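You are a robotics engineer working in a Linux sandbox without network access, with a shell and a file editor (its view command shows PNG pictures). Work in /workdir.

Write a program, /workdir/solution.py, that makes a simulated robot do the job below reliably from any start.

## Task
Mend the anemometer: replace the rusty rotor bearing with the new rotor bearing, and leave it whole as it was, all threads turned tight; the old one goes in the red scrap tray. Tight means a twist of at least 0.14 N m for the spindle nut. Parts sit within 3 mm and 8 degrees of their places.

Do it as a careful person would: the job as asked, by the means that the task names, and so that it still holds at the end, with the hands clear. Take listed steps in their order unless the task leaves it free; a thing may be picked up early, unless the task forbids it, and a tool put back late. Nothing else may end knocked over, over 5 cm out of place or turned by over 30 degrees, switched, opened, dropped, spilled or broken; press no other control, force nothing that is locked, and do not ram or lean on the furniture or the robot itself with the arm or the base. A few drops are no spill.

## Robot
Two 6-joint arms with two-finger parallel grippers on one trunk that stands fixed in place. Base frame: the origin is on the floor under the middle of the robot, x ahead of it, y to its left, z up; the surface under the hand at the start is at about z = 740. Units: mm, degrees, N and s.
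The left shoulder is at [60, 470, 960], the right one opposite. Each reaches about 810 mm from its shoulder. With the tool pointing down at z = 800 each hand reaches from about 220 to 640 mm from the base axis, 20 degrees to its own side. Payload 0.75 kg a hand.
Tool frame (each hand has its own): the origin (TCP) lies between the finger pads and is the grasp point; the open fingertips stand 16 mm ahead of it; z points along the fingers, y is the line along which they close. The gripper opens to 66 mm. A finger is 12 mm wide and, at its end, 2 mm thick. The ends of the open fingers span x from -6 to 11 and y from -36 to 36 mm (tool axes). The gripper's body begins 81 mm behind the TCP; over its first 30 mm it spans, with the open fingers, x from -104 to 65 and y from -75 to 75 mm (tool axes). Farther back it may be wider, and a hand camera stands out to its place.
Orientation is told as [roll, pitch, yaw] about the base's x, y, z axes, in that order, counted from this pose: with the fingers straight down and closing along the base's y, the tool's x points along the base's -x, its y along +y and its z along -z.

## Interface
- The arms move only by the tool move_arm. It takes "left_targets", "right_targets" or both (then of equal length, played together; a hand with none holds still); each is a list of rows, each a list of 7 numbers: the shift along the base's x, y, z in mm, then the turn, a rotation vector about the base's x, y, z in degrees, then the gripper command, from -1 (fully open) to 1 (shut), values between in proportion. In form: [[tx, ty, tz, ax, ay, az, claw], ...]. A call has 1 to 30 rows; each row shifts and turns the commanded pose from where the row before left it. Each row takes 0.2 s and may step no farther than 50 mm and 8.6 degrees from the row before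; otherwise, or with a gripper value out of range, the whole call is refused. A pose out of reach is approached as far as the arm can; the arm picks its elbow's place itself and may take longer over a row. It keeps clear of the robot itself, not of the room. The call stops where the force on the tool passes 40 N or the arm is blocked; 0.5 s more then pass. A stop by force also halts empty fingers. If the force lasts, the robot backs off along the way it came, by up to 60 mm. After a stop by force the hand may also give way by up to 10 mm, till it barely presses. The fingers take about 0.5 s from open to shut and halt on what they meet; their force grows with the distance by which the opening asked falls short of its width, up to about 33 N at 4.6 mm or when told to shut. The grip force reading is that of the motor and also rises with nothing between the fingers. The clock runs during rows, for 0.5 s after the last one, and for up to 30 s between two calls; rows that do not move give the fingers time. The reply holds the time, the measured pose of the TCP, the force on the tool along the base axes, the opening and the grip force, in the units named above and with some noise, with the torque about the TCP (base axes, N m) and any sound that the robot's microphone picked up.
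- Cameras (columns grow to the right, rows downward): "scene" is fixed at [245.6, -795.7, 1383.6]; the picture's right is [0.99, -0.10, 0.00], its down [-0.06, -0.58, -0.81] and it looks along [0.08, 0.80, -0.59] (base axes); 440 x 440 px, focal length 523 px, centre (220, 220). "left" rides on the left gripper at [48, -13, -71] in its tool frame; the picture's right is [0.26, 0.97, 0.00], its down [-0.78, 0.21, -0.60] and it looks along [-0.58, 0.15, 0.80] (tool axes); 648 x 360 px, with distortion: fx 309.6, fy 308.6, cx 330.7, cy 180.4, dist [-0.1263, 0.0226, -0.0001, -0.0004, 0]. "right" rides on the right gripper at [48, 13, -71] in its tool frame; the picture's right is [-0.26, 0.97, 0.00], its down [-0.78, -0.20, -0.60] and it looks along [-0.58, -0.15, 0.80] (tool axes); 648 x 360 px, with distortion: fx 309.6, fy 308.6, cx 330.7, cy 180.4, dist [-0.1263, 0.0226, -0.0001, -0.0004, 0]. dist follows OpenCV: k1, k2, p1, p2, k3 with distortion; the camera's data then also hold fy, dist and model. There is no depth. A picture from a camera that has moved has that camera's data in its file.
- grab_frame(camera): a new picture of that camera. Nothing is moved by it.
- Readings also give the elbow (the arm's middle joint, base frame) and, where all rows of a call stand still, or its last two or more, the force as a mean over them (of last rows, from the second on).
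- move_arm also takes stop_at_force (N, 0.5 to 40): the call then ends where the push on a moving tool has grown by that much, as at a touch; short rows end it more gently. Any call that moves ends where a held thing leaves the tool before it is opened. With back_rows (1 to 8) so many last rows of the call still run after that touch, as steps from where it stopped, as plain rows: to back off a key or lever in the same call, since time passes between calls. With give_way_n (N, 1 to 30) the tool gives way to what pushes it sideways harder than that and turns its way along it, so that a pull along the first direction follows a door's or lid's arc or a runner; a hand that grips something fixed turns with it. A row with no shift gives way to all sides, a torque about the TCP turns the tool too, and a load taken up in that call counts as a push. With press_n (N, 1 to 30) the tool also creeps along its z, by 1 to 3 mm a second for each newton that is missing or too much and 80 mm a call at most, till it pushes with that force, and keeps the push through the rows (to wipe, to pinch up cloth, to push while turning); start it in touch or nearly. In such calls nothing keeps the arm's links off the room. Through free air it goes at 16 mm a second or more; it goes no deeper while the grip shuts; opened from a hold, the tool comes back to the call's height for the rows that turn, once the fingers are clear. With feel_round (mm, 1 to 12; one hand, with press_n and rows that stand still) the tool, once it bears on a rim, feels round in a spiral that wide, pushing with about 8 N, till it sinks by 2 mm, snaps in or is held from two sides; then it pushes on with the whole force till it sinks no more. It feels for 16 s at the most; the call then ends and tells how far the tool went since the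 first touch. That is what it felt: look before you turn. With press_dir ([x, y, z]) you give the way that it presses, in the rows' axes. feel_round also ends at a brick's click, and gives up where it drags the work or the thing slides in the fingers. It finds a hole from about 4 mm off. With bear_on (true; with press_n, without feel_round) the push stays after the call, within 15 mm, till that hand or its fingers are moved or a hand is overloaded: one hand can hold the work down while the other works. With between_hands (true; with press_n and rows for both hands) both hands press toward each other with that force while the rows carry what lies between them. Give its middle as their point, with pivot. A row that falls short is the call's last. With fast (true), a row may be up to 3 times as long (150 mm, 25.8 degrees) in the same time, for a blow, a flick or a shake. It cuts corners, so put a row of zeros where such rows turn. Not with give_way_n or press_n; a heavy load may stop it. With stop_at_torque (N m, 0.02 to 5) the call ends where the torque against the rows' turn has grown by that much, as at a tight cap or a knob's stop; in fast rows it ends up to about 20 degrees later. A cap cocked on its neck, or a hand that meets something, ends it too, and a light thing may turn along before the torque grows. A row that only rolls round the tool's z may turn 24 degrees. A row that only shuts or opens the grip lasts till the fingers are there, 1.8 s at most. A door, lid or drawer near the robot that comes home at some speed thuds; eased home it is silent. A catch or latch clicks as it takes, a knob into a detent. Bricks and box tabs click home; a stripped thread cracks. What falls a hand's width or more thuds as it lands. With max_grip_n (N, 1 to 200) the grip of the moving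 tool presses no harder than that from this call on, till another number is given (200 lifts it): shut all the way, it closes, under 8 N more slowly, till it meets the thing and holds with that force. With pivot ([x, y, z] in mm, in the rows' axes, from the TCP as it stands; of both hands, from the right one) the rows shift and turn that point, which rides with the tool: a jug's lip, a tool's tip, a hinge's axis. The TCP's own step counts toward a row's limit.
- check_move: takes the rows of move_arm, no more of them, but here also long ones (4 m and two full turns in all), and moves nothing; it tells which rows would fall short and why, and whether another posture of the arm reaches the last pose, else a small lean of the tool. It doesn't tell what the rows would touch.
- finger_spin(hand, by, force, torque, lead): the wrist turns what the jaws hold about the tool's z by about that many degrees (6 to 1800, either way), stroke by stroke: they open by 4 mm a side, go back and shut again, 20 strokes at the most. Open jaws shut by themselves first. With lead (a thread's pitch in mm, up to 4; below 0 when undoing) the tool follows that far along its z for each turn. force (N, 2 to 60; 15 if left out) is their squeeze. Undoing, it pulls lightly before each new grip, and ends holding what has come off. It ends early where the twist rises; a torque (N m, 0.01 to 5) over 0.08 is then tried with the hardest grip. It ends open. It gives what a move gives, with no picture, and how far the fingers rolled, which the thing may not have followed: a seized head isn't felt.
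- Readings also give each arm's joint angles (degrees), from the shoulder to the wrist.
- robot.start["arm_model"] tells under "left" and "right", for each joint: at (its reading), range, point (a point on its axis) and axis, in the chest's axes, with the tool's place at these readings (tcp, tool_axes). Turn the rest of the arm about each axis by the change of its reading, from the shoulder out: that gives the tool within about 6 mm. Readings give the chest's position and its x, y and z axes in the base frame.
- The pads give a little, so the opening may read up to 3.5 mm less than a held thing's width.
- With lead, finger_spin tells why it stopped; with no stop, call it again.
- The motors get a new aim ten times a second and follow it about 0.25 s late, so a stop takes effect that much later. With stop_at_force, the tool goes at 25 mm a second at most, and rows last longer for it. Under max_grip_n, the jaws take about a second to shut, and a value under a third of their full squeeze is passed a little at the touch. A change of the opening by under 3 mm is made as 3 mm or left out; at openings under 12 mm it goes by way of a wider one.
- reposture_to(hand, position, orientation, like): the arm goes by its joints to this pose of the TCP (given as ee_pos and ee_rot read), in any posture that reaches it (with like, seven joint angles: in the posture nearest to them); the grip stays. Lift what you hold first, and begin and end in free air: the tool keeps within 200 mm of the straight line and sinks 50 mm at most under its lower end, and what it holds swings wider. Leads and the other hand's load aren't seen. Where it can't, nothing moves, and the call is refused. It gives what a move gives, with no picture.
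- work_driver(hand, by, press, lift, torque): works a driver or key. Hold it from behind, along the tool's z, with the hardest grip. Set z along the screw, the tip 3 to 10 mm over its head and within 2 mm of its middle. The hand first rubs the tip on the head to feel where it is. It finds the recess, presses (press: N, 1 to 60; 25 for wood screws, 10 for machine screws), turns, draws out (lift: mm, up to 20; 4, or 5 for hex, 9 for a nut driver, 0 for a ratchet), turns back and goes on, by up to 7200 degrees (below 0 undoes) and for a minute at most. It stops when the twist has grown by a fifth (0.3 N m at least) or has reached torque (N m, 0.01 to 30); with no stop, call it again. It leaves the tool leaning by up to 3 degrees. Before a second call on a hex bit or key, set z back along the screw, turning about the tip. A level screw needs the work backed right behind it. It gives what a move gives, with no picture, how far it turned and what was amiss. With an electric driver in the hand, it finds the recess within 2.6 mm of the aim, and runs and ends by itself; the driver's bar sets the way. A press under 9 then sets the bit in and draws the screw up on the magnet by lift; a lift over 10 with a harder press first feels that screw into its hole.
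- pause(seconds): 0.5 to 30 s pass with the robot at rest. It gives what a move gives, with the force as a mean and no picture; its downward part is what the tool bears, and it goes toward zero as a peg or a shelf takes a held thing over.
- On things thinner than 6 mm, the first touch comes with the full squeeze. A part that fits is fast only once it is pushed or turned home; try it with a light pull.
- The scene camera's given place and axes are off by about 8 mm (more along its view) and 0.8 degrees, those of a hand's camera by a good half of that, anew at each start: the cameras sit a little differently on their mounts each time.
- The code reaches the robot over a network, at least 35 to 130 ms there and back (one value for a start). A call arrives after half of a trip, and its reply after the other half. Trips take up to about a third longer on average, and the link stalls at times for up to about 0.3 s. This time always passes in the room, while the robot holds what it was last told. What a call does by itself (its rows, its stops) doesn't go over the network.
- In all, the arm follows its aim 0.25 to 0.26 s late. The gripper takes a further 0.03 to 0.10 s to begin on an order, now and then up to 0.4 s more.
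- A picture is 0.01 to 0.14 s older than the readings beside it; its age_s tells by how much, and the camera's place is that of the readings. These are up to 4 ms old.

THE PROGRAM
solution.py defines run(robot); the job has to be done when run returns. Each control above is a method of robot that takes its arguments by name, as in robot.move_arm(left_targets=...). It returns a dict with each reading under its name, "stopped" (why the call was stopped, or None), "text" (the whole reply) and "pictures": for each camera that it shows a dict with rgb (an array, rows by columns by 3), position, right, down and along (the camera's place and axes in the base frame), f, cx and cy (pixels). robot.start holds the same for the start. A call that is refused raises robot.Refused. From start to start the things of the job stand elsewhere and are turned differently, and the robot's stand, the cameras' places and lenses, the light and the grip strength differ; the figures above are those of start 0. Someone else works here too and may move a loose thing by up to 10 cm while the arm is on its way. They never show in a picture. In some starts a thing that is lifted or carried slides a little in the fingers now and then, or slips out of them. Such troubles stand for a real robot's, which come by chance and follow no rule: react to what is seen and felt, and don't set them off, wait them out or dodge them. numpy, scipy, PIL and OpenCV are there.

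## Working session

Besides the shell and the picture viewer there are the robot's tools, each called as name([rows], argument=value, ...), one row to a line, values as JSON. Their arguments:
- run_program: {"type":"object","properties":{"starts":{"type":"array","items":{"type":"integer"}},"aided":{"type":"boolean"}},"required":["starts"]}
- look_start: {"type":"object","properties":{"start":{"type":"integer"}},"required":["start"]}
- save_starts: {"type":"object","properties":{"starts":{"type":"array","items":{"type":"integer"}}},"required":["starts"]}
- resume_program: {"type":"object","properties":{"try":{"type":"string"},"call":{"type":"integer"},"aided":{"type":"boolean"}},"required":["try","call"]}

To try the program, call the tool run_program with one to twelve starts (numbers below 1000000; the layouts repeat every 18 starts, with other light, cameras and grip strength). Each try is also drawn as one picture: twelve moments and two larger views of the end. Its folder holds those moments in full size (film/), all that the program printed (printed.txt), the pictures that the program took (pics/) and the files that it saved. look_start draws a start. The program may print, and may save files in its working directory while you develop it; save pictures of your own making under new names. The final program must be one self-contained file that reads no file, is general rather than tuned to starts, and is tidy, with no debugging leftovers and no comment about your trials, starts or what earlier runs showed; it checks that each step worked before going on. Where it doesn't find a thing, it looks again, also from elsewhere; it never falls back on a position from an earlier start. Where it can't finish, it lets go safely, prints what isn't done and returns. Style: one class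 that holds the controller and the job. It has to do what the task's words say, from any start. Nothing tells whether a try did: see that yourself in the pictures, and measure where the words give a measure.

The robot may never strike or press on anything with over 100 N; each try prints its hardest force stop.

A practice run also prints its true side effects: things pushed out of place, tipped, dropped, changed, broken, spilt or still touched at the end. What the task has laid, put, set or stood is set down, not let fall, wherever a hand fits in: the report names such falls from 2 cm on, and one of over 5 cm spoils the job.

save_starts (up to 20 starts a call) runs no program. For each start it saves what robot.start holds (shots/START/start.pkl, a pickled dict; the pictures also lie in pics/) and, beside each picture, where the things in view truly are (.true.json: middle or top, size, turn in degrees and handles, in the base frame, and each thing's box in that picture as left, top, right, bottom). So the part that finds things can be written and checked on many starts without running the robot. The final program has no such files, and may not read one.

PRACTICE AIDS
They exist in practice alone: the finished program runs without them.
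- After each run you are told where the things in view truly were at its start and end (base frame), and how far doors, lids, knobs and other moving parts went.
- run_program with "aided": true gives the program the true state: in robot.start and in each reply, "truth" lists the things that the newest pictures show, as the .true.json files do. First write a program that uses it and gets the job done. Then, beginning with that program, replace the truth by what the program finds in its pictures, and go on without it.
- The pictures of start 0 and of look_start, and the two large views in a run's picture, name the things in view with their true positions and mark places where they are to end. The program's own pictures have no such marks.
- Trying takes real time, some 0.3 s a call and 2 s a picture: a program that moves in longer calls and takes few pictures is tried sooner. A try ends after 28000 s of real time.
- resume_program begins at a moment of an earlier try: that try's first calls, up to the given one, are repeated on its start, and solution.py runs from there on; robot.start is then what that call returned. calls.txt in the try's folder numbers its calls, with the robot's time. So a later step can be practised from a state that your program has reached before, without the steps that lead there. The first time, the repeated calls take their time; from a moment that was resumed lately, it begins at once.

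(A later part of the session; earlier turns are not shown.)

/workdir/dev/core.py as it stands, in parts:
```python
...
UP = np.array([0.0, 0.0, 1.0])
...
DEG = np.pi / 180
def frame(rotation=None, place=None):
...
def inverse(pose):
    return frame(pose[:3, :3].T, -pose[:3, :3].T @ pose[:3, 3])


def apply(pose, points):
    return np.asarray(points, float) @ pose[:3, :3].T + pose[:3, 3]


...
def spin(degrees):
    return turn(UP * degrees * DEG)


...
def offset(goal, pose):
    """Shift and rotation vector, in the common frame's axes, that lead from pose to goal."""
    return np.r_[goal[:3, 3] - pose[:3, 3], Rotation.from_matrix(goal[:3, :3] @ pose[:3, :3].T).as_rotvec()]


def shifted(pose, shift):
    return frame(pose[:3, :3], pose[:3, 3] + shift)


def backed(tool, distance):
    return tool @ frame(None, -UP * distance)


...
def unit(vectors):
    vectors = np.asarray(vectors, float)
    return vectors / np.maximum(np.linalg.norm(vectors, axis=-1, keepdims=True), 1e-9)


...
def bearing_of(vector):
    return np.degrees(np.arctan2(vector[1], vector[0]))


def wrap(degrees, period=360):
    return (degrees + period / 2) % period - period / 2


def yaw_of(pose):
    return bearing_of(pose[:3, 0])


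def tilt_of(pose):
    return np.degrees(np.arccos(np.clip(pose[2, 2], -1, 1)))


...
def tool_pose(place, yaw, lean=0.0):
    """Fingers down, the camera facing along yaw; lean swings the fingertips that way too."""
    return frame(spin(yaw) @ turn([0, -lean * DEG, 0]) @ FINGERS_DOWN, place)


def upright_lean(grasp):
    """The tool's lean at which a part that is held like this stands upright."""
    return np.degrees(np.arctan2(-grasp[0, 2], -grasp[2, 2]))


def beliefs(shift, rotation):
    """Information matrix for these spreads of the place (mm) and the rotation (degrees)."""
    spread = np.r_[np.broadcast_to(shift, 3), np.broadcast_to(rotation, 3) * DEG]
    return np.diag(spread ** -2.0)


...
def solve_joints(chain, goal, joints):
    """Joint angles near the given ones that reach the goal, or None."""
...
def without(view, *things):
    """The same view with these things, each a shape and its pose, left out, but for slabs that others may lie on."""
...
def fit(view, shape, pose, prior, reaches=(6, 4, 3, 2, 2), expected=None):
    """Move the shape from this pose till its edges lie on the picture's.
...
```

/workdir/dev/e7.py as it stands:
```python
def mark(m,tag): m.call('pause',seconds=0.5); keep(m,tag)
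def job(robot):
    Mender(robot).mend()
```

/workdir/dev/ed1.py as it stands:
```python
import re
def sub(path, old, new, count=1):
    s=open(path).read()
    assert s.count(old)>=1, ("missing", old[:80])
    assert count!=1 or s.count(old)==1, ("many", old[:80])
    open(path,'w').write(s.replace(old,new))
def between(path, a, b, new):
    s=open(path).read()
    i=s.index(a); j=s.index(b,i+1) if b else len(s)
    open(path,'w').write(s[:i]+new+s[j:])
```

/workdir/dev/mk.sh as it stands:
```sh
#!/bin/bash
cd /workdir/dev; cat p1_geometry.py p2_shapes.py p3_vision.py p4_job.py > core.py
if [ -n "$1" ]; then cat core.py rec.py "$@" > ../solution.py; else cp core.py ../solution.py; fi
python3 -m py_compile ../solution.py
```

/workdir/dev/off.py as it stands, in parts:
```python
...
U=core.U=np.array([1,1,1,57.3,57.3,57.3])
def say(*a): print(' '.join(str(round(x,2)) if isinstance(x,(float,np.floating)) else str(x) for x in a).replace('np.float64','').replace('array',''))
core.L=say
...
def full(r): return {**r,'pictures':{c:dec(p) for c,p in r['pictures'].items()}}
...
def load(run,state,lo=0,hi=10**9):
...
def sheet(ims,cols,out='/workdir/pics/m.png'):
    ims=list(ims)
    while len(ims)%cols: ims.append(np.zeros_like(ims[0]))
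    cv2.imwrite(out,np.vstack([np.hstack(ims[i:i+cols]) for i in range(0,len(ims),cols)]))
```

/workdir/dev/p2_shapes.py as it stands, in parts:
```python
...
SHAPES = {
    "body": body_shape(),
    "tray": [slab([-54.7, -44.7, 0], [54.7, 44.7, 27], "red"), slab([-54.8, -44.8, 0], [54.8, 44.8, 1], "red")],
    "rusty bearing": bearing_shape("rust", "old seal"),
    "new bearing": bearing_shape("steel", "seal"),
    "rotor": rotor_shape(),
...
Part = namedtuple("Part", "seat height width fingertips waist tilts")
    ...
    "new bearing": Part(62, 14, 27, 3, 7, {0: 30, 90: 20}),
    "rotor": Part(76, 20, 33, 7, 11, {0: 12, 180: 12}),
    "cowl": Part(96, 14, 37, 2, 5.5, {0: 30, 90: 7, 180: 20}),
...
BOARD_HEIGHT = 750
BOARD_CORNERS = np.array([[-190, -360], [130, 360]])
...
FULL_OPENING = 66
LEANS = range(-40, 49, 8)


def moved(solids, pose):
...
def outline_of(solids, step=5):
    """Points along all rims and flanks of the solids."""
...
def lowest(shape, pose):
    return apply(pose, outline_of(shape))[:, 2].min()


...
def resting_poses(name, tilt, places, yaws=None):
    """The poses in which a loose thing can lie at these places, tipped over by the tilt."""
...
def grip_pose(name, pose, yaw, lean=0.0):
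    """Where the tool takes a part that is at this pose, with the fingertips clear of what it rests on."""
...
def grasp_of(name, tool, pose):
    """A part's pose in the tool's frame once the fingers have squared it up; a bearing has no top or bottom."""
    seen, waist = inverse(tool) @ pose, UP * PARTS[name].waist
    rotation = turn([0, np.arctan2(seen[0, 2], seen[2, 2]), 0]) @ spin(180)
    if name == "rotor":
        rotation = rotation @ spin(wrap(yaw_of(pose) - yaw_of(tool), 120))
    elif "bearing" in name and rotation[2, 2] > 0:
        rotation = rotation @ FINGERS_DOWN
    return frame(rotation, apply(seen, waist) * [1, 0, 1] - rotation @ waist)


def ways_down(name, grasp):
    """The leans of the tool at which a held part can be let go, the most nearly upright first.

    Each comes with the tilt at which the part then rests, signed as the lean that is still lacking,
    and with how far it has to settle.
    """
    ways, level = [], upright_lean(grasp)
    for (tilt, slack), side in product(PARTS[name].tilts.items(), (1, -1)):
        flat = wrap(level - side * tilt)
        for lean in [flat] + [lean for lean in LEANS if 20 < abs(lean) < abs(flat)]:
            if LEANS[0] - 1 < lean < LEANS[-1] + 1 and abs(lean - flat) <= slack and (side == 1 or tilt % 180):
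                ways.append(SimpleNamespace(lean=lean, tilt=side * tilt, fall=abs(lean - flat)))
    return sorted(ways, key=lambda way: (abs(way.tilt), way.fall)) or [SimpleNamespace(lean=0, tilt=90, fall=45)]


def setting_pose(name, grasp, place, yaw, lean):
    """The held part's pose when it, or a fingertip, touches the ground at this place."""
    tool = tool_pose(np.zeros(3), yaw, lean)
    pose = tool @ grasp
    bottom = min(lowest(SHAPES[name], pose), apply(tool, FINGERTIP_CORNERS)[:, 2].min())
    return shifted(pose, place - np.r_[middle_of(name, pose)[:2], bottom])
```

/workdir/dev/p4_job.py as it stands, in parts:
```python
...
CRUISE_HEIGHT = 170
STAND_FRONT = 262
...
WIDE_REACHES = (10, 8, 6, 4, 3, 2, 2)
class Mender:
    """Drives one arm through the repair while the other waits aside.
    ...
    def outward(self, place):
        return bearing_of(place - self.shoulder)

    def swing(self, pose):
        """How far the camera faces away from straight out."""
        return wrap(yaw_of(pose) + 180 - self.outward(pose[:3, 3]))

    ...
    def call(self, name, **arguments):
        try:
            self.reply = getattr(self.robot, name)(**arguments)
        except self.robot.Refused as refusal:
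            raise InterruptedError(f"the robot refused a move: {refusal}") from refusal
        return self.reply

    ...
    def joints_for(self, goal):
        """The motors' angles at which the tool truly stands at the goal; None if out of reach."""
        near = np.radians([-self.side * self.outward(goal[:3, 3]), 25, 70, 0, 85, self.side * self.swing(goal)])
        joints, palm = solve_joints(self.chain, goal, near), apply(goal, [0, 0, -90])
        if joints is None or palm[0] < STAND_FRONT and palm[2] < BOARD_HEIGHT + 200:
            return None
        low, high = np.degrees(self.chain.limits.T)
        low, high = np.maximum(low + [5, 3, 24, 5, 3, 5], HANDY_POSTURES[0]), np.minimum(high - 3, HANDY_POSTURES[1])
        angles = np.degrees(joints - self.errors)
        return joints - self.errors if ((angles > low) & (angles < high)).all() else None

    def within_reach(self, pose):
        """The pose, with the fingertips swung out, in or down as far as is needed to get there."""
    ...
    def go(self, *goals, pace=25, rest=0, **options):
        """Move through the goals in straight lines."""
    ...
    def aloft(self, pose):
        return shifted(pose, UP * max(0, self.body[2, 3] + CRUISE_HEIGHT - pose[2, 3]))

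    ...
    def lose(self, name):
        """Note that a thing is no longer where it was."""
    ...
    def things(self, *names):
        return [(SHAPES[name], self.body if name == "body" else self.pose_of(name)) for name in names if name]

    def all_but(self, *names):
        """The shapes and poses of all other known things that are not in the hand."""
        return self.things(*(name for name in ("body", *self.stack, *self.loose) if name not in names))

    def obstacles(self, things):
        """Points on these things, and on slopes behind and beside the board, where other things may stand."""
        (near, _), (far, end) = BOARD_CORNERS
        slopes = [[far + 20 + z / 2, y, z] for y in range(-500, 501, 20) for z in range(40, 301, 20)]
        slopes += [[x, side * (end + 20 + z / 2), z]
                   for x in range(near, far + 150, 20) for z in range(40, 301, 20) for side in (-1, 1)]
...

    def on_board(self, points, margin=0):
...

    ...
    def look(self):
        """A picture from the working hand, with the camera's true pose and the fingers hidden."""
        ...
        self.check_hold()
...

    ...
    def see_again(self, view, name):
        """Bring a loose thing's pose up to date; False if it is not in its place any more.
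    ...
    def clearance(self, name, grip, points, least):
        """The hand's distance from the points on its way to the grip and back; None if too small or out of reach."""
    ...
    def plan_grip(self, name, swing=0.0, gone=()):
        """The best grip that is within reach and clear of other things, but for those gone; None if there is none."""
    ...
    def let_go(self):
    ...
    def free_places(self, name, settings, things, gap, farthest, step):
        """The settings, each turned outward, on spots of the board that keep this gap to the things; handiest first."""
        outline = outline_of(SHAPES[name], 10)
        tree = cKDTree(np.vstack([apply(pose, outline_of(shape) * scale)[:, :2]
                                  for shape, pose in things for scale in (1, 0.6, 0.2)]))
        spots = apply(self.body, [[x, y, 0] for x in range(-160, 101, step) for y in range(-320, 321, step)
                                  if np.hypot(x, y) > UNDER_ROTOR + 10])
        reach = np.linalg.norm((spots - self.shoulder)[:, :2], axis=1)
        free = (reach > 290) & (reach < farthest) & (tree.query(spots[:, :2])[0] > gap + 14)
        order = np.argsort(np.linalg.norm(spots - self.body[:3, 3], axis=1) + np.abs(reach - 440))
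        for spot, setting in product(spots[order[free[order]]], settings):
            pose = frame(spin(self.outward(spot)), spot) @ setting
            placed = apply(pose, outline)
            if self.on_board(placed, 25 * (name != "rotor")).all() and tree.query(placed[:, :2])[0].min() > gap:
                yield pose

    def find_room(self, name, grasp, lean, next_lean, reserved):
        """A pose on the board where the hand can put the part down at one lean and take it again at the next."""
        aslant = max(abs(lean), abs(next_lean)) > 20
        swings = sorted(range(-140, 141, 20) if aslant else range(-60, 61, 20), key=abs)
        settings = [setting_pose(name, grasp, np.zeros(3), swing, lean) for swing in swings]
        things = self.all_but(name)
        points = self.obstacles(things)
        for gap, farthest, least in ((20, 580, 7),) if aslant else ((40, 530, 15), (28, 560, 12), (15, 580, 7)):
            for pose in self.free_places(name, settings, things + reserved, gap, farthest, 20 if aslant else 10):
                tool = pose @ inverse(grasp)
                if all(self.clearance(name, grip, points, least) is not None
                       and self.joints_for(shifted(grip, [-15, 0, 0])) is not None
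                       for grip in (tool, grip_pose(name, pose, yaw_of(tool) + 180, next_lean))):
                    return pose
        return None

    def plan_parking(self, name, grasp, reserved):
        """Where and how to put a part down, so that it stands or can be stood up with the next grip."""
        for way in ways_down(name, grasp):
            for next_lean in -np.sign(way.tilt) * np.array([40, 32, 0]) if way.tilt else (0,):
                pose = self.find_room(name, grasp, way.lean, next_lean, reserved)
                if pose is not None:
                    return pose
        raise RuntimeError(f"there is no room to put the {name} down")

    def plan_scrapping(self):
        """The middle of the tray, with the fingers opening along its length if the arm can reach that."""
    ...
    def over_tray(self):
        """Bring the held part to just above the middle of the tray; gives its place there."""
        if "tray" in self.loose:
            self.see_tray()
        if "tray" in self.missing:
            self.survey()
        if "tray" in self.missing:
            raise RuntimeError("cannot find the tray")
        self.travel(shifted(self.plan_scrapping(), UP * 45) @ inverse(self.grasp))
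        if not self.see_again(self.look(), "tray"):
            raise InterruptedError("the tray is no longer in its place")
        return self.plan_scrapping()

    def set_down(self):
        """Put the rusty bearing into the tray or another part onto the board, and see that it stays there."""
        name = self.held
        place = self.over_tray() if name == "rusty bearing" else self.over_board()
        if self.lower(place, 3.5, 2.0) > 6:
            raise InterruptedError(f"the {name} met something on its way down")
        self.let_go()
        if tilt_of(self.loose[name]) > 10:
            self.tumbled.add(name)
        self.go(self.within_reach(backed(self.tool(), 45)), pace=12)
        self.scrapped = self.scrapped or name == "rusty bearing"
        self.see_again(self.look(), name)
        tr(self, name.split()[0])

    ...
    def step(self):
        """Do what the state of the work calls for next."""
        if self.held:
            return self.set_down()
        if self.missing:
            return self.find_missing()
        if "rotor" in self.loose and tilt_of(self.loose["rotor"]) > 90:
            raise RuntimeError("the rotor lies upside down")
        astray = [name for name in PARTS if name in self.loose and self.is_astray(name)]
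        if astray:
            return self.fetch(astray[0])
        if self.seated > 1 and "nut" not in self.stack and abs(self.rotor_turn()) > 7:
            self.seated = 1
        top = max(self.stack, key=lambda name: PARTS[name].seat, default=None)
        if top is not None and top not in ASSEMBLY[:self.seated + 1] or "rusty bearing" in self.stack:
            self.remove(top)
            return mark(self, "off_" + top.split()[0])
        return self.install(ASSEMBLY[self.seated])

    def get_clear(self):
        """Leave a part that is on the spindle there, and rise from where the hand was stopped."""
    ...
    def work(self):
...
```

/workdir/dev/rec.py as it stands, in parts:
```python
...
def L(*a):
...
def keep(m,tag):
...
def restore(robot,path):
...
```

```bash
cd /workdir/dev; cat > /tmp/e.py <<'E'
import sys; sys.path.insert(0,'/workdir/dev')
from ed1 import *
P='/workdir/dev/p4_job.py'
sub(P,'''        if not self.see_again(self.look(), "tray"):
            raise InterruptedError("the tray is no longer in its place")
        return self.plan_scrapping()
''','''        view = without(self.look(), *self.things(self.held))
        found = fit(view, SHAPES["tray"], self.loose["tray"], beliefs([3, 3, 1.5], [1, 1, 3]), (20, 15) + WIDE_REACHES)
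        L("  tray low", found.match, found.shown, offset(found.pose, self.loose["tray"]) * U)
        if found.match < 0.5:
            raise InterruptedError("the tray is no longer in its place")
        self.loose["tray"] = found.pose
        return self.plan_scrapping()
''')
E
python3 /tmp/e.py; ./mk.sh e7.py
cat > t43.py <<'E'
import pickle,glob,numpy as np,sys
for d in sorted(glob.glob('/workdir/runs/04[3-9]_*'))+sorted(glob.glob('/workdir/runs/05*')):
    if len(sys.argv)>1 and sys.argv[1] not in d: continue
    try: log=pickle.load(open(d+'/log.pkl','rb'))
    except Exception: continue
    last={}; out=[]
    for i,(n,kw,r) in enumerate(log):
        for t in r.get('truth',[]):
            if 'centre' not in t or t['name'] not in('new rotor bearing','scrap tray','rain cowl','spindle nut','cup rotor','rusty rotor bearing'): continue
            c=np.array(t['centre']); p=last.get(t['name'])
            if p is not None and p[2]<775 and c[2]<775 and np.linalg.norm(c-p)>12: out.append((i,t['name'],p.tolist(),c.tolist()))
            last[t['name']]=c
    if out and '045' not in d and '046' not in d: print(d[-14:],out)
E
python3 t43.py | cut -c1-400
```

```text
uns/043_start9 [(522, 'spindle nut', [341.0, -145.0, 760.0], [408.0, -161.0, 760.0])]
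ns/044_start13 [(303, 'rusty rotor bearing', [443.0, -108.0, 773.0], [438.0, -136.0, 757.0])]
ns/044_start23 [(510, 'rain cowl', [308.0, -310.0, 757.0], [276.0, -229.0, 757.0])]
s/047_start100 [(507, 'rain cowl', [381.0, -289.0, 757.0], [450.0, -226.0, 757.0])]
s/047_start102 [(526, 'rain cowl', [333.0, -362.0, 757.0], [420.0, -347.0, 757.0])]
```

```bash
cd /workdir/dev; for s in 16 7; do grep -A1 "DROP rotor" ../runs/046_start$s/dbg.txt | cut -c1-120; grep "KEEP drop" ../runs/046_start$s/dbg.txt | tail -1; grep "loose rotor" ../runs/046_start$s/dbg.txt | tail -3; done; cat > t44.py <<'E'
from off import *
run='046_start16'
m,views=load(run,run+'/state_ready',0,0)
say(np.degrees(m.chain.limits).T, m.body[:3,3], m.shoulder)
# which leans are reachable, by radius and swing
for h in (20,55):
  for bearing in (30,50):
    say('h',h,'bearing',bearing)
    for r in (350,400,450,500,550,600):
        place=np.r_[m.shoulder[:2]+r*np.array([np.cos(bearing*DEG),np.sin(bearing*DEG)]),750+h]
        row=[]
        for sw in (0,30,60,90,120,140):
            ok=[l for l in range(-64,73,4) if m.joints_for(tool_pose(place,bearing+sw,l)) is not None]
            row.append((min(ok),max(ok)) if ok else None)
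        say(r,place[:2].round(),row)
E
python3 t44.py
```

```text
DROP rotor #281 [284.26   9.11 905.79]
   T cup rotor [281.0, -22.0, 771.0] yaw -116.0 tilt 0 [750.0, 792.0]
--
DROP rotor #506 [ 354.84 -115.44  903.84]
   T cup rotor [375.0, 19.0, 771.0] yaw 76.0 tilt 180 [750.0, 792.0]
KEEP drop6 call 508
  loose rotor 12 board 0.75 0.64 [-57.01 103.88  21.21] tilt 0 to -129
  loose rotor 444 board 0.90 0.77 [ 24.95 111.11  17.53] tilt 180 to 57
  loose rotor 12 board 0.90 0.77 [ 24.94 111.11  17.53] tilt 180 to 56
DROP rotor #203 [ 500.5  -185.11  901.53]
   T cup rotor [474.0, -157.0, 771.0] yaw -170.0 tilt 0 [750.0, 792.0]
--
DROP rotor #513 [454.19 -62.7  919.7 ]
   T cup rotor [548.0, -179.0, 768.0] yaw -151.0 tilt 175 [738.0, 798.0]
KEEP drop6 call 515
  loose rotor 12 board 0.72 0.49 [  28.96 -140.15   19.17] tilt 180 to 173
  loose rotor 396 board 0.75 0.59 [ 111.8  -106.92   17.47] tilt 178 to 108
  loose rotor 12 board 0.75 0.59 [ 111.79 -106.91   17.47] tilt 178 to 108
[[-175. -104.    2. -175. -105. -175.]
 [ 175.   70.  178.  175.  126.  175.]] [ 354.33 -112.79  748.6 ] [  60.29 -469.98  960.  ]
h 20 bearing 30
350 [ 363. -295.] [(-64, 8), (-64, 12), (-64, 24), (-64, 64), (-28, 72), (-20, 72)]
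400 [ 407. -270.] [(-52, 12), (-60, 16), (-64, 28), (-64, 60), (-32, 72), (-24, 60)]
450 [ 450. -245.] [(-40, 16), (-44, 24), (-60, 32), (-64, 60), (-32, 60), (-28, 48)]
500 [ 493. -220.] [(-24, 20), (-28, 28), (-40, 36), (-60, 56), (-36, 40), (-32, 32)]
550 [ 537. -195.] [(-12, 24), (-12, 32), (-20, 40), (-48, 48), (-40, 20), (-36, 12)]
600 [ 580. -170.] [(4, 28), (4, 36), (4, 44), None, (-44, -4), (-40, -4)]
h 20 bearing 50
350 [ 285. -202.] [(-64, 8), (-64, 12), (-48, 24), (-16, 64), (-12, 72), (-12, 72)]
400 [ 317. -164.] [(-52, 12), (-60, 16), (-64, 28), (-52, 60), (-32, 72), (-24, 60)]
450 [ 350. -125.] [(-40, 16), (-44, 24), (-60, 32), (-64, 60), (-32, 60), (-28, 48)]
500 [382. -87.] [(-24, 20), (-28, 28), (-40, 36), (-60, 56), (-36, 40), (-32, 32)]
550 [414. -49.] [(-12, 24), (-12, 32), (-20, 40), (-48, 48), (-40, 20), (-36, 12)]
600 [446. -10.] [(4, 28), (4, 36), (4, 44), None, (-44, -4), (-40, -4)]
h 55 bearing 30
350 [ 363. -295.] [(-64, 12), (-64, 20), (-64, 28), (-64, 64), (-32, 72), (-24, 72)]
400 [ 407. -270.] [(-56, 16), (-60, 28), (-64, 32), (-64, 60), (-32, 72), (-28, 68)]
450 [ 450. -245.] [(-44, 20), (-48, 28), (-64, 36), (-64, 60), (-36, 64), (-32, 52)]
500 [ 493. -220.] [(-28, 24), (-32, 32), (-44, 40), (-60, 56), (-40, 44), (-32, 32)]
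550 [ 537. -195.] [(-12, 28), (-12, 36), (-24, 40), (-56, 56), (-44, 24), (-36, 16)]
600 [ 580. -170.] [(4, 32), (4, 40), (4, 44), None, (-48, -4), (-40, -4)]
h 55 bearing 50
350 [ 285. -202.] [(-64, 12), (-64, 20), (-48, 28), (-16, 64), (-12, 72), (-12, 72)]
400 [ 317. -164.] [(-56, 16), (-60, 28), (-64, 32), (-52, 60), (-32, 72), (-28, 68)]
450 [ 350. -125.] [(-44, 20), (-48, 28), (-64, 36), (-64, 60), (-36, 64), (-32, 52)]
500 [382. -87.] [(-28, 24), (-32, 32), (-44, 40), (-60, 56), (-40, 44), (-32, 32)]
550 [414. -49.] [(-12, 28), (-12, 36), (-24, 40), (-56, 56), (-44, 24), (-36, 16)]
600 [446. -10.] [(4, 32), (4, 40), (4, 44), None, (-48, -4), (-40, -4)]
```

```bash
cd /workdir/dev; cp p4_job.py p4_v5.txt; cp p2_shapes.py p2_v5.txt; cat > /tmp/e.py <<'E'
import sys; sys.path.insert(0,'/workdir/dev')
from ed1 import *
P='/workdir/dev/p4_job.py'; S='/workdir/dev/p2_shapes.py'
sub(S,'''"rotor": Part(76, 20, 33, 7, 11, {0: 12, 180: 12}),''','''"rotor": Part(76, 20, 33, 7, 5, {0: 80, 180: 12}),''')
sub(S,'''LEANS = range(-40, 49, 8)
''','''LEANS = range(-40, 49, 8)
ROTOR_LEANS = range(-48, 65, 8)
''')
sub(S,'''        rotation = rotation @ spin(wrap(yaw_of(pose) - yaw_of(tool), 120))''','''        rotation = rotation @ spin(wrap(yaw_of(rotation.T @ seen[:3, :3]), 120))''')
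sub(S,'''    ways, level = [], upright_lean(grasp)
''','''    ways, level, leans = [], upright_lean(grasp), ROTOR_LEANS if name == "rotor" else LEANS
''')
sub(S,'''        for lean in [flat] + [lean for lean in LEANS if 20 < abs(lean) < abs(flat)]:
            if LEANS[0] - 1 < lean < LEANS[-1] + 1 and''','''        for lean in [flat] + [lean for lean in leans if 20 < abs(lean) < abs(flat)]:
            if leans[0] - 1 < lean < leans[-1] + 1 and''')
sub(S,'''def setting_pose(name, grasp, place, yaw, lean):''','''def topples(name, pose):
    return name == "rotor" and 45 < tilt_of(pose) < 90


def landing(name, pose):
    """Where a part that is let go comes to rest; a rotor that stands on two cups sinks toward the third."""
    if not topples(name, pose):
        return pose
    toward = unit(pose[:3, 2] * [-1, -1, 0])
    place = np.r_[pose[:2, 3], lowest(SHAPES[name], pose)] + 50 * toward
    return resting_poses(name, 0, [place], [bearing_of(toward)])[0]


def setting_pose(name, grasp, place, yaw, lean):''')
sub(P,'''        joints, palm = solve_joints(self.chain, goal, near), apply(goal, [0, 0, -90])
        if joints is None or palm[0] < STAND_FRONT and palm[2] < BOARD_HEIGHT + 200:
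            return None''','''        joints, (x, _, z) = solve_joints(self.chain, goal, near), apply(goal, [[0, 0, -90], [0, 0, -190]]).T
        if joints is None or ((x < STAND_FRONT) & (z < BOARD_HEIGHT + 200)).any():
            return None''')
sub(P,'''        return shifted(pose, UP * max(0, self.body[2, 3] + CRUISE_HEIGHT - pose[2, 3]))''','''        hanging = 45 if self.held == "rotor" and abs(upright_lean(self.grasp)) > 20 else 0
        return shifted(pose, UP * max(0, self.body[2, 3] + CRUISE_HEIGHT + hanging - pose[2, 3]))''')
sub(P,'''        if name == "rotor":
            yaws, leans = yaw_of(pose) + np.array([60, 180, 300]), (0, 8, 16, -8, -16)
''','''        if name == "rotor" and tilt_of(pose) > 90:
            yaws, leans = yaw_of(pose) + np.array([0, 120, 240]), (0, 8, 16, -8, -16, -40, -48)
        elif name == "rotor":
            yaws, leans = yaw_of(pose) + np.array([60, 180, 300]), (0, 8, 16, -8, -16)
''')
sub(P,'''        outline = outline_of(SHAPES[name], 10)
        tree =''','''        outline = outline_of(SHAPES[name], 10)
        settings = [(pose, np.vstack([apply(pose, outline), apply(landing(name, pose), outline)])) for pose in settings]
        tree =''')
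sub(P,'''        for spot, setting in product(spots[order[free[order]]], settings):
            pose = frame(spin(self.outward(spot)), spot) @ setting
            placed = apply(pose, outline)
            if self.on_board(placed, 25 * (name != "rotor")).all() and tree.query(placed[:, :2])[0].min() > gap:
                yield pose
''','''        for spot, (setting, footprint) in product(spots[order[free[order]]], settings):
            turned = frame(spin(self.outward(spot)), spot)
            placed = apply(turned, footprint)
            if self.on_board(placed, 25 * (name != "rotor")).all() and tree.query(placed[:, :2])[0].min() > gap:
                yield turned @ setting
''')
sub(P,'''grip_pose(name, pose, yaw_of(tool) + 180, next_lean))):''','''grip_pose(name, landing(name, pose), yaw_of(tool) + 180, next_lean))):''')
sub(P,'''        for way in ways_down(name, grasp):
            for next_lean in -np.sign(way.tilt) * np.array([40, 32, 0]) if way.tilt else (0,):''','''        steep = np.array([48, 40, 0] if name == "rotor" else [40, 32, 0])
        for way in ways_down(name, grasp):
            for next_lean in -np.sign(way.tilt) * steep if way.tilt else (0,):''')
sub(P,'''        self.let_go()
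        if tilt_of(self.loose[name]) > 10:''','''        self.let_go()
        if topples(name, place):
            self.lose(name)
            return self.go(self.within_reach(backed(self.tool(), 90)), pace=6)
        if tilt_of(self.loose[name]) > 10:''')
sub(P,'''        if "rotor" in self.loose and tilt_of(self.loose["rotor"]) > 90:
            raise RuntimeError("the rotor lies upside down")
''','')
E
python3 /tmp/e.py; ./mk.sh e7.py
cat > t45.py <<'E'
from off import *
import glob,os
core.L=lambda *a:None
for d in sorted(glob.glob('/workdir/runs/047_*')):
    run=os.path.basename(d)
    m=Mender.__new__(Mender); vars(m).update(pickle.load(open(d+'/state_on_new.pkl','rb')))
    up=m.loose['rotor']; flipped=resting_poses('rotor',180,[[*up[:2,3],m.body[2,3]]],[yaw_of(up)+17])[0]
    m.loose['rotor']=flipped
    t=time.time(); out=[]
    for k in range(3):
        grip=m.plan_grip('rotor')
        if grip is None: out.append('nogrip'); break
        g=grasp_of('rotor',grip,m.loose['rotor']); del m.loose['rotor']
        try: p=m.plan_parking('rotor',g,[])
        except RuntimeError as e: out.append('noroom'); break
        tool=p@inverse(g)
        out.append('pick %d/%d set %d/%d at %s tilt %d'%(round(upright_lean(inverse(grip))),m.swing(grip),round(upright_lean(inverse(tool))),m.swing(tool),p[:2,3].round(),tilt_of(p)))
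        m.loose['rotor']=landing('rotor',p)
        if topples('rotor',p): break
    say(run,'%.1fs'%(time.time()-t),' | '.join(out))
E
python3 t45.py
```

```text
047_start100 0.3s pick 0/-2 set 0/59 at [ 349. -140.] tilt 180 | pick -48/58 set 64/-121 at [ 367. -176.] tilt 68
047_start101 4.0s pick 0/-2 set 0/0 at [ 339. -228.] tilt 180 | pick -48/0 set -48/0 at [ 339. -228.] tilt 179 | pick -48/0 set -48/0 at [ 339. -228.] tilt 179
047_start102 0.7s pick 0/16 set 0/59 at [ 490. -296.] tilt 180 | pick -48/58 set 64/-121 at [ 471. -352.] tilt 68
047_start103 1.9s pick 0/-42 set 0/-99 at [ 507. -186.] tilt 180 | pick -40/-99 set -40/-99 at [ 507. -186.] tilt 179 | pick -40/-99 set -40/-99 at [ 507. -186.] tilt 180
047_start104 2.3s pick 0/-42 set 0/-19 at [283. 240.] tilt 179 | pick -48/-19 set -48/-19 at [283. 240.] tilt 179 | pick -48/-19 set -48/-19 at [283. 240.] tilt 179
047_start105 2.5s pick 0/36 set 0/0 at [ 297. -234.] tilt 179 | pick -40/0 set -40/0 at [ 297. -234.] tilt 179 | pick -40/0 set -40/0 at [ 297. -234.] tilt 179
047_start106 1.6s pick 0/-23 set 0/-99 at [ 413. -233.] tilt 180 | pick -40/-98 set -40/-98 at [ 413. -233.] tilt 179 | pick -40/-98 set -40/-98 at [ 413. -233.] tilt 180
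047_start107 2.0s pick 0/16 set 0/-39 at [ 293. -184.] tilt 180 | pick -40/-39 set -40/-39 at [ 293. -184.] tilt 179 | pick -40/-39 set -40/-39 at [ 293. -184.] tilt 180
047_start108 4.5s pick 0/16 set 0/-59 at [282.  25.] tilt 180 | pick 0/-59 set 0/-59 at [282.  25.] tilt 180 | pick 0/-59 set 0/-59 at [282.  25.] tilt 180
047_start109 0.6s pick 0/-3 set 0/39 at [ 298. -134.] tilt 180 | pick -40/39 set 64/-140 at [ 300. -209.] tilt 76
047_start110 0.7s pick 0/36 set 0/59 at [ 510. -313.] tilt 180 | pick -48/59 set 56/-120 at [ 491. -348.] tilt 76
047_start111 0.8s pick 0/36 set 0/59 at [ 395. -305.] tilt 180 | pick -40/58 set 64/-121 at [ 375. -340.] tilt 76
```

```bash
cd /workdir/dev; cat > t46.py <<'E'
from off import *
import glob,os
core.L=lambda *a:None
ims=[]
for d in sorted(glob.glob('/workdir/runs/047_*')):
    run=os.path.basename(d)
    m=Mender.__new__(Mender); vars(m).update(pickle.load(open(d+'/state_on_new.pkl','rb')))
    im=np.full((420,460,3),255,np.uint8)
    def px(p): p=np.asarray(p); return np.int32(np.stack([230-(p[...,1]-m.body[1,3])*0.55, 400-(p[...,0]-100)*0.65],-1))
    (a,b),(c,e)=BOARD_CORNERS
    cv2.polylines(im,[px(apply(m.body,[[a,b,0],[a,e,0],[c,e,0],[c,b,0]]))],True,(0,0,0))
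    for shape,pose in m.all_but():
        for p in px(apply(pose,outline_of(shape,3))): cv2.circle(im,tuple(p),0,(0,0,200),-1)
    for R in (450,500,550):
        th=np.radians(np.arange(0,360,1)); 
        for p in px(np.c_[m.shoulder[0]+R*np.cos(th),m.shoulder[1]+R*np.sin(th)]): cv2.circle(im,tuple(p),0,(0,160,0),-1)
    cv2.putText(im,run[4:],(5,15),0,0.5,(0,0,0))
    ims.append(im)
sheet(ims,4)
E
python3 t46.py
```

```text
(no output)
```

View /workdir/pics/m.png

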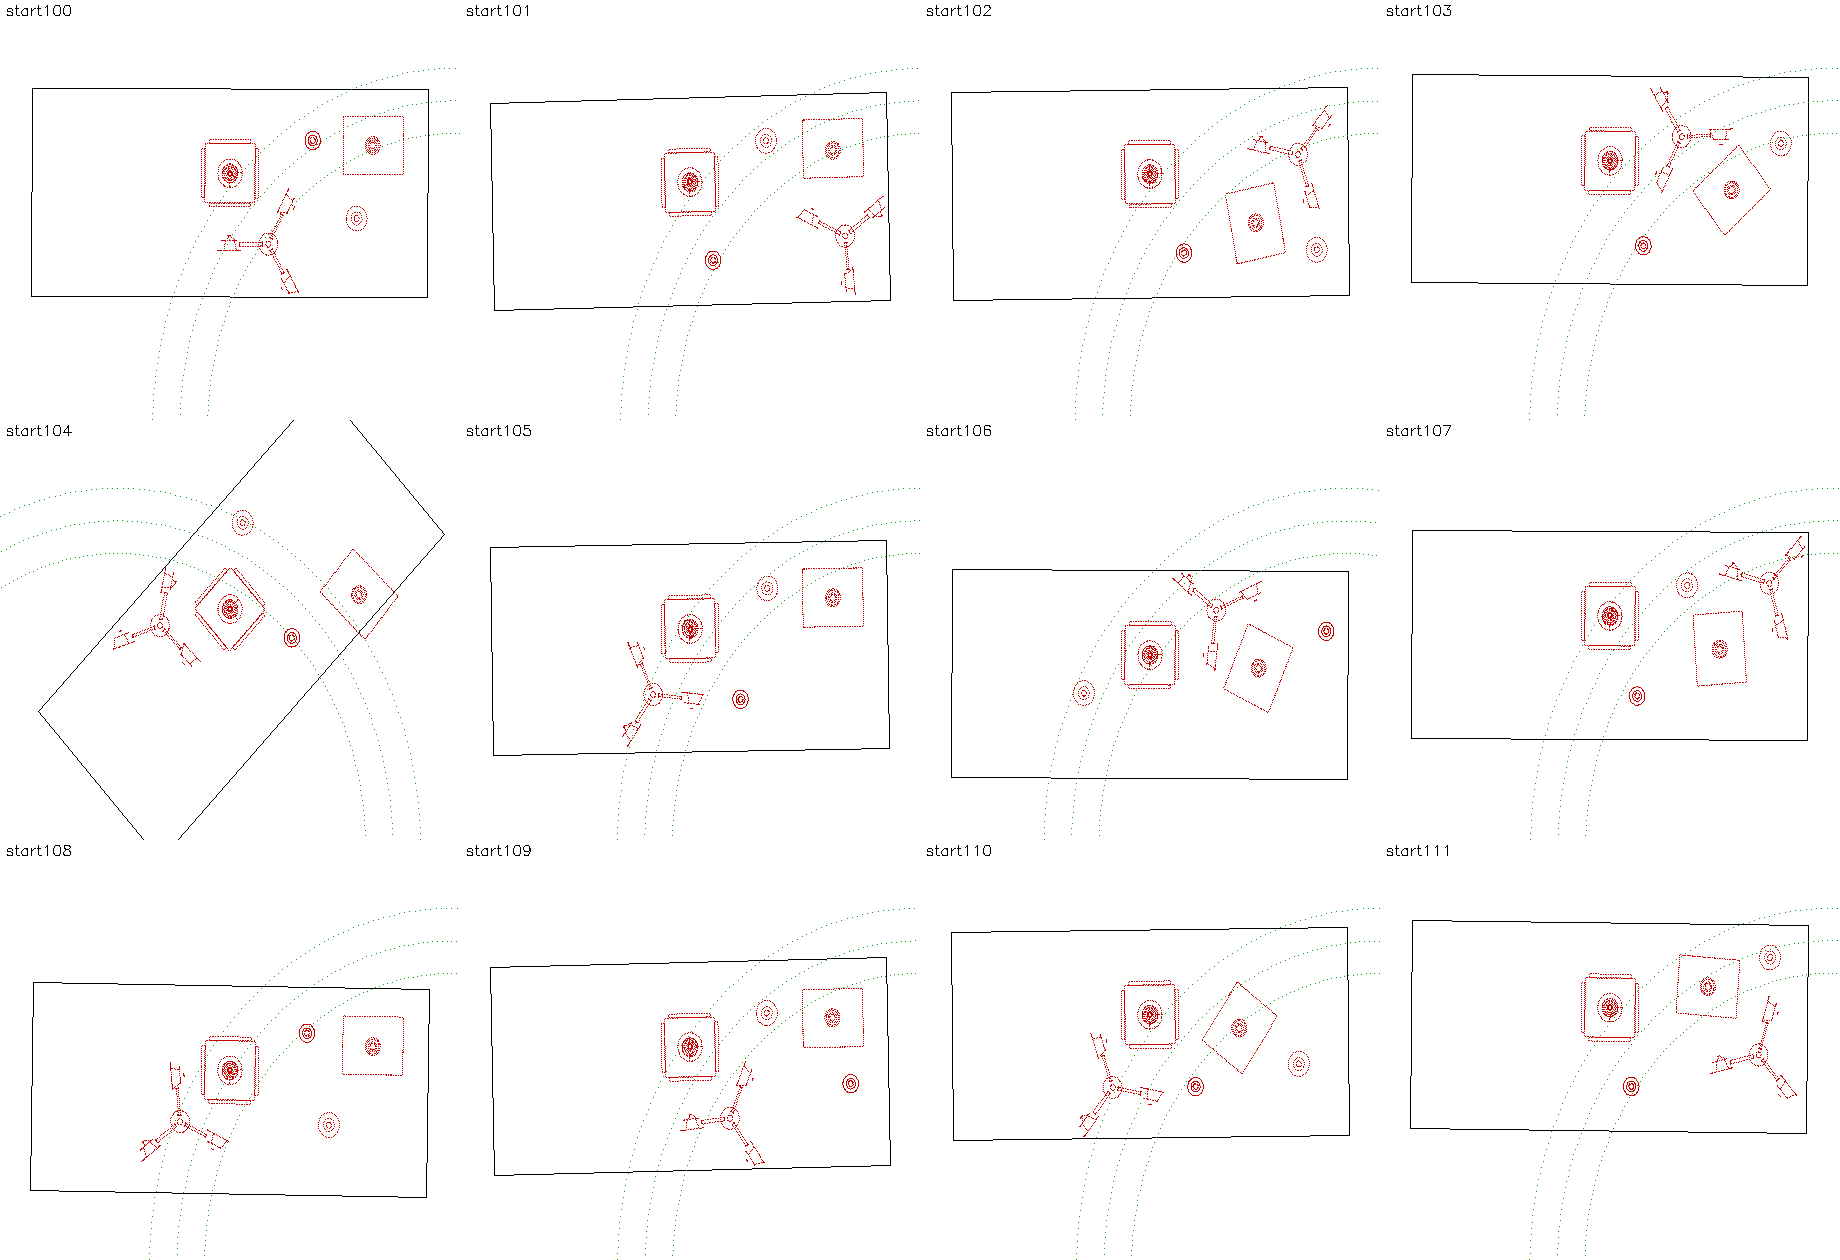

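```bash
cd /workdir/dev; cat > t47.py <<'E'
from off import *
import glob,os
core.L=lambda *a:None
from multiprocessing import Pool
def one(d):
    run=os.path.basename(d)
    m=Mender.__new__(Mender); vars(m).update(pickle.load(open(d+'/state_on_new.pkl','rb')))
    del m.loose['rotor']
    fl=resting_poses('rotor',180,[[400,-200,750]],[0])[0]
    things=m.all_but('rotor'); points=m.obstacles(things); out=[]
    for pick,lean in ((-48,56),(-48,64),(-40,64)):
        g=grasp_of('rotor',grip_pose('rotor',fl,yaw_of(fl),pick),fl)
        sw=list(range(-150,151,10)); sw=[s for s in sw if abs(s)>=70]
        settings=[setting_pose('rotor',g,np.zeros(3),s,lean) for s in sw]
        for gap in (20,8):
            n=[0,0,0,0]
            for pose in m.free_places('rotor',settings,things,gap,580,20):
                tool=pose@inverse(g); n[0]+=1
                if m.joints_for(tool) is None: continue
                n[1]+=1
                if m.clearance('rotor',tool,points,5) is None: continue
                n[2]+=1
                if m.clearance('rotor',grip_pose('rotor',landing('rotor',pose),yaw_of(tool)+180,0),points,5) is None: continue
                n[3]+=1
            out.append(n)
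    return run,out
for r in Pool(4).map(one,sorted(glob.glob('/workdir/runs/047_*'))): say(*r)
E
nproc; time python3 t47.py
```

```text
2
047_start100 [[51, 38, 19, 19], [123, 96, 36, 36], [43, 32, 13, 13], [114, 81, 26, 26], [51, 36, 15, 15], [123, 87, 28, 28]]
047_start101 [[40, 12, 2, 2], [140, 85, 42, 42], [32, 9, 2, 2], [130, 70, 25, 25], [40, 11, 2, 2], [140, 75, 26, 26]]
047_start102 [[23, 11, 10, 10], [48, 24, 20, 19], [16, 7, 3, 3], [38, 16, 5, 5], [23, 10, 4, 4], [48, 20, 6, 6]]
047_start103 [[5, 0, 0, 0], [27, 6, 3, 2], [3, 0, 0, 0], [21, 3, 1, 1], [5, 0, 0, 0], [27, 6, 1, 1]]
047_start104 [[18, 8, 1, 1], [55, 20, 4, 4], [17, 7, 0, 0], [49, 17, 3, 3], [18, 8, 1, 1], [55, 18, 4, 4]]
047_start105 [[37, 2, 0, 0], [83, 20, 6, 5], [37, 2, 0, 0], [82, 18, 1, 1], [37, 2, 0, 0], [83, 18, 1, 1]]
047_start106 [[17, 4, 0, 0], [54, 25, 0, 0], [15, 5, 0, 0], [46, 20, 0, 0], [17, 4, 0, 0], [54, 21, 0, 0]]
047_start107 [[28, 0, 0, 0], [41, 3, 3, 2], [26, 0, 0, 0], [37, 0, 0, 0], [28, 0, 0, 0], [41, 3, 0, 0]]
047_start108 [[58, 5, 2, 2], [103, 20, 3, 3], [49, 3, 0, 0], [91, 13, 0, 0], [58, 5, 0, 0], [103, 16, 0, 0]]
047_start109 [[80, 32, 10, 10], [177, 92, 29, 29], [70, 26, 3, 3], [162, 79, 12, 12], [80, 31, 3, 3], [177, 88, 14, 14]]
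047_start110 [[13, 1, 1, 1], [26, 2, 1, 1], [9, 1, 0, 0], [21, 1, 0, 0], [13, 1, 0, 0], [26, 1, 0, 0]]
047_start111 [[50, 40, 22, 22], [115, 85, 45, 45], [47, 39, 19, 19], [109, 81, 31, 31], [50, 40, 19, 19], [115, 82, 32, 32]]
real	0m22.483s
user	0m43.636s
sys	0m0.100s
```

```bash
cd /workdir/dev; cat > /tmp/e.py <<'E'
import sys; sys.path.insert(0,'/workdir/dev')
from ed1 import *
P='/workdir/dev/p4_job.py'; S='/workdir/dev/p2_shapes.py'
between(P,'''        aslant = max(abs(lean), abs(next_lean)) > 20''','''                tool = pose @ inverse(grasp)''','''        if max(abs(lean), abs(next_lean)) > 20:
            swings, demands = range(-140, 141, 10), ((20, 580, 7, 20), (8, 580, 5, 10))
        else:
            swings, demands = range(-60, 61, 20), ((40, 530, 15, 10), (28, 560, 12, 10), (15, 580, 7, 10))
        settings = [setting_pose(name, grasp, np.zeros(3), swing, lean) for swing in sorted(swings, key=abs)]
        things = self.all_but(name)
        points = self.obstacles(things)
        for gap, farthest, least, step in demands:
            for pose in self.free_places(name, settings, things + reserved, gap, farthest, step):
''')
sub(P,'''(0, 8, 16, -8, -16, -40, -48)''','''(0, 8, 16, -8, -16, -48)''')
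sub(P,'''[48, 40, 0] if name == "rotor"''','''[48, 0] if name == "rotor"''')
E
python3 /tmp/e.py; ./mk.sh e7.py; grep -n "def find_room" -A32 p4_job.py; python3 t45.py
```

```text
756:    def find_room(self, name, grasp, lean, next_lean, reserved):
757-        """A pose on the board where the hand can put the part down at one lean and take it again at the next."""
758-        if max(abs(lean), abs(next_lean)) > 20:
759-            swings, demands = range(-140, 141, 10), ((20, 580, 7, 20), (8, 580, 5, 10))
760-        else:
761-            swings, demands = range(-60, 61, 20), ((40, 530, 15, 10), (28, 560, 12, 10), (15, 580, 7, 10))
762-        settings = [setting_pose(name, grasp, np.zeros(3), swing, lean) for swing in sorted(swings, key=abs)]
763-        things = self.all_but(name)
764-        points = self.obstacles(things)
765-        for gap, farthest, least, step in demands:
766-            for pose in self.free_places(name, settings, things + reserved, gap, farthest, step):
767-                tool = pose @ inverse(grasp)
768-                if all(self.clearance(name, grip, points, least) is not None
769-                       and self.joints_for(shifted(grip, [-15, 0, 0])) is not None
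770-                       for grip in (tool, grip_pose(name, landing(name, pose), yaw_of(tool) + 180, next_lean))):
771-                    return pose
772-        return None
773-
774-    def plan_parking(self, name, grasp, reserved):
775-        """Where and how to put a part down, so that it stands or can be stood up with the next grip."""
776-        steep = np.array([48, 0] if name == "rotor" else [40, 32, 0])
777-        for way in ways_down(name, grasp):
778-            for next_lean in -np.sign(way.tilt) * steep if way.tilt else (0,):
779-                pose = self.find_room(name, grasp, way.lean, next_lean, reserved)
780-                if pose is not None:
781-                    return pose
782-        raise RuntimeError(f"there is no room to put the {name} down")
783-
784-    def plan_scrapping(self):
785-        """The middle of the tray, with the fingers opening along its length if the arm can reach that."""
786-        tray = self.loose["tray"]
787-        place, outward = tray[:3, 3] + UP * TRAY_FLOOR, self.outward(tray[:3, 3])
788-        lengthwise = outward + wrap(yaw_of(tray) + 90 - outward, 180)
047_start100 0.5s pick 0/-2 set 0/49 at [ 349. -140.] tilt 180 | pick -48/49 set 64/-121 at [ 367. -176.] tilt 68
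047_start101 4.2s pick 0/-2 set 0/0 at [ 339. -228.] tilt 180 | pick -48/0 set 64/-111 at [ 387. -203.] tilt 68
047_start102 1.0s pick 0/16 set 0/49 at [ 470. -316.] tilt 180 | pick -48/49 set 64/-111 at [ 491. -351.] tilt 68
047_start103 1.3s pick 0/-42 set 0/49 at [ 377. -155.] tilt 180 | pick -48/49 set 64/-111 at [ 406. -181.] tilt 68
047_start104 3.3s pick 0/-42 set 0/-29 at [297. 254.] tilt 180 | pick -48/-29 set 64/91 at [354. 390.] tilt 68
047_start105 5.8s pick 0/36 set 0/0 at [ 297. -234.] tilt 179 | pick -48/0 set 64/-141 at [ 299. -269.] tilt 68
047_start106 12.4s pick 0/-23 set 0/29 at [ 413. -233.] tilt 180 | pick -48/29 set -48/29 at [ 413. -233.] tilt 179 | pick -48/29 set -48/29 at [ 413. -233.] tilt 179
047_start107 5.7s pick 0/16 set 0/49 at [ 472. -345.] tilt 179 | pick -48/49 set 56/-101 at [ 452. -370.] tilt 76
047_start108 29.4s pick 0/16 set 0/79 at [ 348. -246.] tilt 179 | pick -48/78 set -48/78 at [ 348. -246.] tilt 179 | pick -48/78 set -48/78 at [ 348. -246.] tilt 179
047_start109 1.0s pick 0/-3 set 0/39 at [ 298. -134.] tilt 180 | pick -48/39 set 64/-131 at [ 299. -209.] tilt 68
047_start110 2.8s pick 0/36 set 0/59 at [ 510. -313.] tilt 180 | pick -48/59 set 56/-120 at [ 491. -348.] tilt 76
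047_start111 1.5s pick 0/36 set 0/49 at [ 375. -285.] tilt 180 | pick -48/48 set 64/-111 at [ 374. -340.] tilt 68
```

```bash
cd /workdir/dev; cat > f4.py <<'E'
def mark(m,tag): m.call('pause',seconds=0.5); keep(m,tag)
def job(robot):
    m=restore(robot,'/workdir/runs/046_start16/state_drop6.pkl')
    m.get_clear(); m.work()
E
./mk.sh f4.py; tail -3 ../runs/046_start16/calls.txt | cut -c1-100; sed -n 505,512p ../runs/046_start16/calls.txt | cut -c1-100
```

```text
524 748.1 s move_arm
525 748.9 s reposture_to
526 750.7 s move_arm
505 712.3 s move_arm
506 715.5 s move_arm
507 719.1 s pause
508 719.1 s grab_frame
509 719.2 s grab_frame
510 720.4 s move_arm
511 721.8 s move_arm
512 722.6 s move_arm
```

resume_program(try="046_start16", call=508, aided=true)

```text
start 16: the program ran to its end; ended at 3261 s after 1378 calls; force stops 0; side effects: anemometer rotor is still touched; picture: runs/048_start16/film.png
truly, at the start (base frame, mm): new rotor bearing middle [378.0, -16.0, 757.0], turned -99.0 degrees; cup rotor middle [347.0, -129.0, 836.0], turned -90.0 degrees; rain cowl middle [350.0, -110.0, 853.0], turned -90.0 degrees; spindle nut middle [350.0, -110.0, 870.0], turned -90.0 degrees; rusty rotor bearing middle [350.0, -110.0, 819.0], turned -90.0 degrees; red scrap tray inside top [324.0, -323.0, 754.0], turned -24.0 degrees; anemometer body middle [350.0, -110.0, 811.0], turned -90.0 degrees; anemometer kit board middle [320.0, -110.0, 749.0], turned -90.0 degrees; scrap tray middle [324.0, -323.0, 764.0], turned -24.0 degrees; anemometer leaflet middle [655.0, -93.0, 873.0], turned -78.0 degrees
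truly, at the end (base frame, mm): new rotor bearing middle [349.0, -111.0, 819.0], turned 12.0 degrees; cup rotor middle [294.0, -16.0, 792.0], turned 4.0 degrees; rain cowl middle [428.0, -228.0, 757.0], turned 180.0 degrees; spindle nut middle [287.0, -251.0, 762.0], turned 71.0 degrees; rusty rotor bearing middle [326.0, -326.0, 761.0], turned -81.0 degrees; red scrap tray inside top [325.0, -326.0, 754.0], turned -22.0 degrees; anemometer kit board middle [320.0, -110.0, 749.0], turned -90.0 degrees; anemometer body middle [349.0, -111.0, 811.0], turned -90.0 degrees; scrap tray middle [325.0, -326.0, 764.0], turned -22.0 degrees; anemometer leaflet middle [655.0, -93.0, 873.0], turned -78.0 degrees; orange t-shirt middle [532.0, 413.0, 784.0], its own corners (two of the hem, then the upper outer ends) [[524.0, 507.0, 744.0], [552.0, 403.0, 742.0], [404.0, 494.0, 752.0], [592.0, 482.0, 741.0]], the middle of its top edge [500.0, 303.0, 744.0], 12% lying open
Traceback (most recent call last):
  File "solution.py", line 1990, in run
    try: job(robot)
         ~~~^^^^^^^
  File "solution.py", line 2008, in job
    m.get_clear(); m.work()
                   ~~~~~~^^
  File "solution.py", line 1931, in work
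    raise RuntimeError("the work makes no headway")
RuntimeError: the work makes no headway
```

```bash
cd /workdir/dev; grep -v "^    settle\|^    nudge" ../runs/048_start16/dbg.txt | head -40 | cut -c1-150 | sed 's/np.float64//g; s/array//g'; grep -c "" ../runs/048_start16/dbg.txt; grep "SETBACK" ../runs/048_start16/dbg.txt | sort | uniq -c
```

```text
  body 0.9 0.89 [ 0.48  0.   -0.14  0.78 -0.41  0.  ]
  on spindle rotor None
  loose rotor 480 board 0.89 0.77 [ 24.38 111.52  23.54] tilt 180 to 77
  loose rotor 12 board 0.89 0.77 [ 24.37 111.52  23.54] tilt 180 to 72
  grip rotor cost 180.59 (20, 'lean', 0)
  grip rotor cost 180.59 (20, 'lean', 0)
  grip rotor cost 180.59 (20, 'lean', 0)
  loose rotor 1 board 0.89 0.88 [ 24.49 111.62  24.1 ] tilt 180 to 139
  loose rotor 12 board 0.87 0.88 [ 24.5  111.63  24.07] tilt 180 to 126
  grip rotor cost 180.0 (20, 'lean', 0)
  held rotor 0.9 0.81 [-0.47  0.08  0.11  0.45  0.66 -0.19] [ 2.99 -0.07  6.11] lean 179.7
  lowered -0.21 5.0
  loose rotor 1 board 0.85 0.86 [-69.18 102.36  24.85] tilt 180 to 131
  loose rotor 12 board 0.86 0.86 [-69.18 102.36  24.85] tilt 180 to 130
   T new rotor bearing [349.0, -111.0, 819.0] yaw 12.0 tilt 0 [812.0, 826.0]
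   T cup rotor [299.0, -4.0, 771.0] yaw 4.0 tilt 180 [750.0, 792.0]
   T rusty rotor bearing [326.0, -326.0, 761.0] yaw -81.0 tilt 0 [754.0, 768.0]
  grip rotor cost 181.79 (-60, 'lean', 0)
  grip rotor cost 181.79 (-60, 'lean', 0)
  grip rotor cost 181.79 (-60, 'lean', 0)
  loose rotor 1 board 0.85 0.87 [-68.98 102.33  24.94] tilt 180 to 125
  loose rotor 12 board 0.85 0.87 [-68.98 102.33  24.94] tilt 180 to 128
  grip rotor cost 180.0 (-60, 'lean', 0)
  held rotor 0.92 0.81 [-0.36  0.09 -0.1   0.63 -0.04 -0.33] [ 2.88 -0.09  4.65] lean -179.36
  lowered -0.38 9.6
  loose rotor 1 board 0.84 0.87 [-71.05  98.34  25.16] tilt 180 to 122
  loose rotor 12 board 0.86 0.87 [-71.06  98.33  25.17] tilt 180 to 120
   T new rotor bearing [349.0, -111.0, 819.0] yaw 12.0 tilt 0 [812.0, 826.0]
   T cup rotor [297.0, -8.0, 771.0] yaw 4.0 tilt 180 [750.0, 792.0]
   T rusty rotor bearing [326.0, -326.0, 761.0] yaw -81.0 tilt 0 [754.0, 768.0]
  grip rotor cost 181.79 (-60, 'lean', 0)
  grip rotor cost 181.79 (-60, 'lean', 0)
  grip rotor cost 181.79 (-60, 'lean', 0)
  loose rotor 1 board 0.83 0.88 [-71.02  98.3   25.18] tilt 180 to 121
  loose rotor 12 board 0.83 0.88 [-71.03  98.3   25.18] tilt 180 to 120
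  grip rotor cost 180.0 (-60, 'lean', 0)
  held rotor 0.92 0.81 [-0.6   0.03  0.07 -0.3   0.04  0.48] [ 3.08 -0.04  5.4 ] lean -179.42
  lowered -0.22 3.5
  loose rotor 1 board 0.83 0.87 [-70.64 100.66  24.9 ] tilt 180 to 134
  loose rotor 12 board 0.84 0.87 [-70.64 100.66  24.91] tilt 180 to 131
1232
      1 SETBACK the rotor is no longer in its place
```

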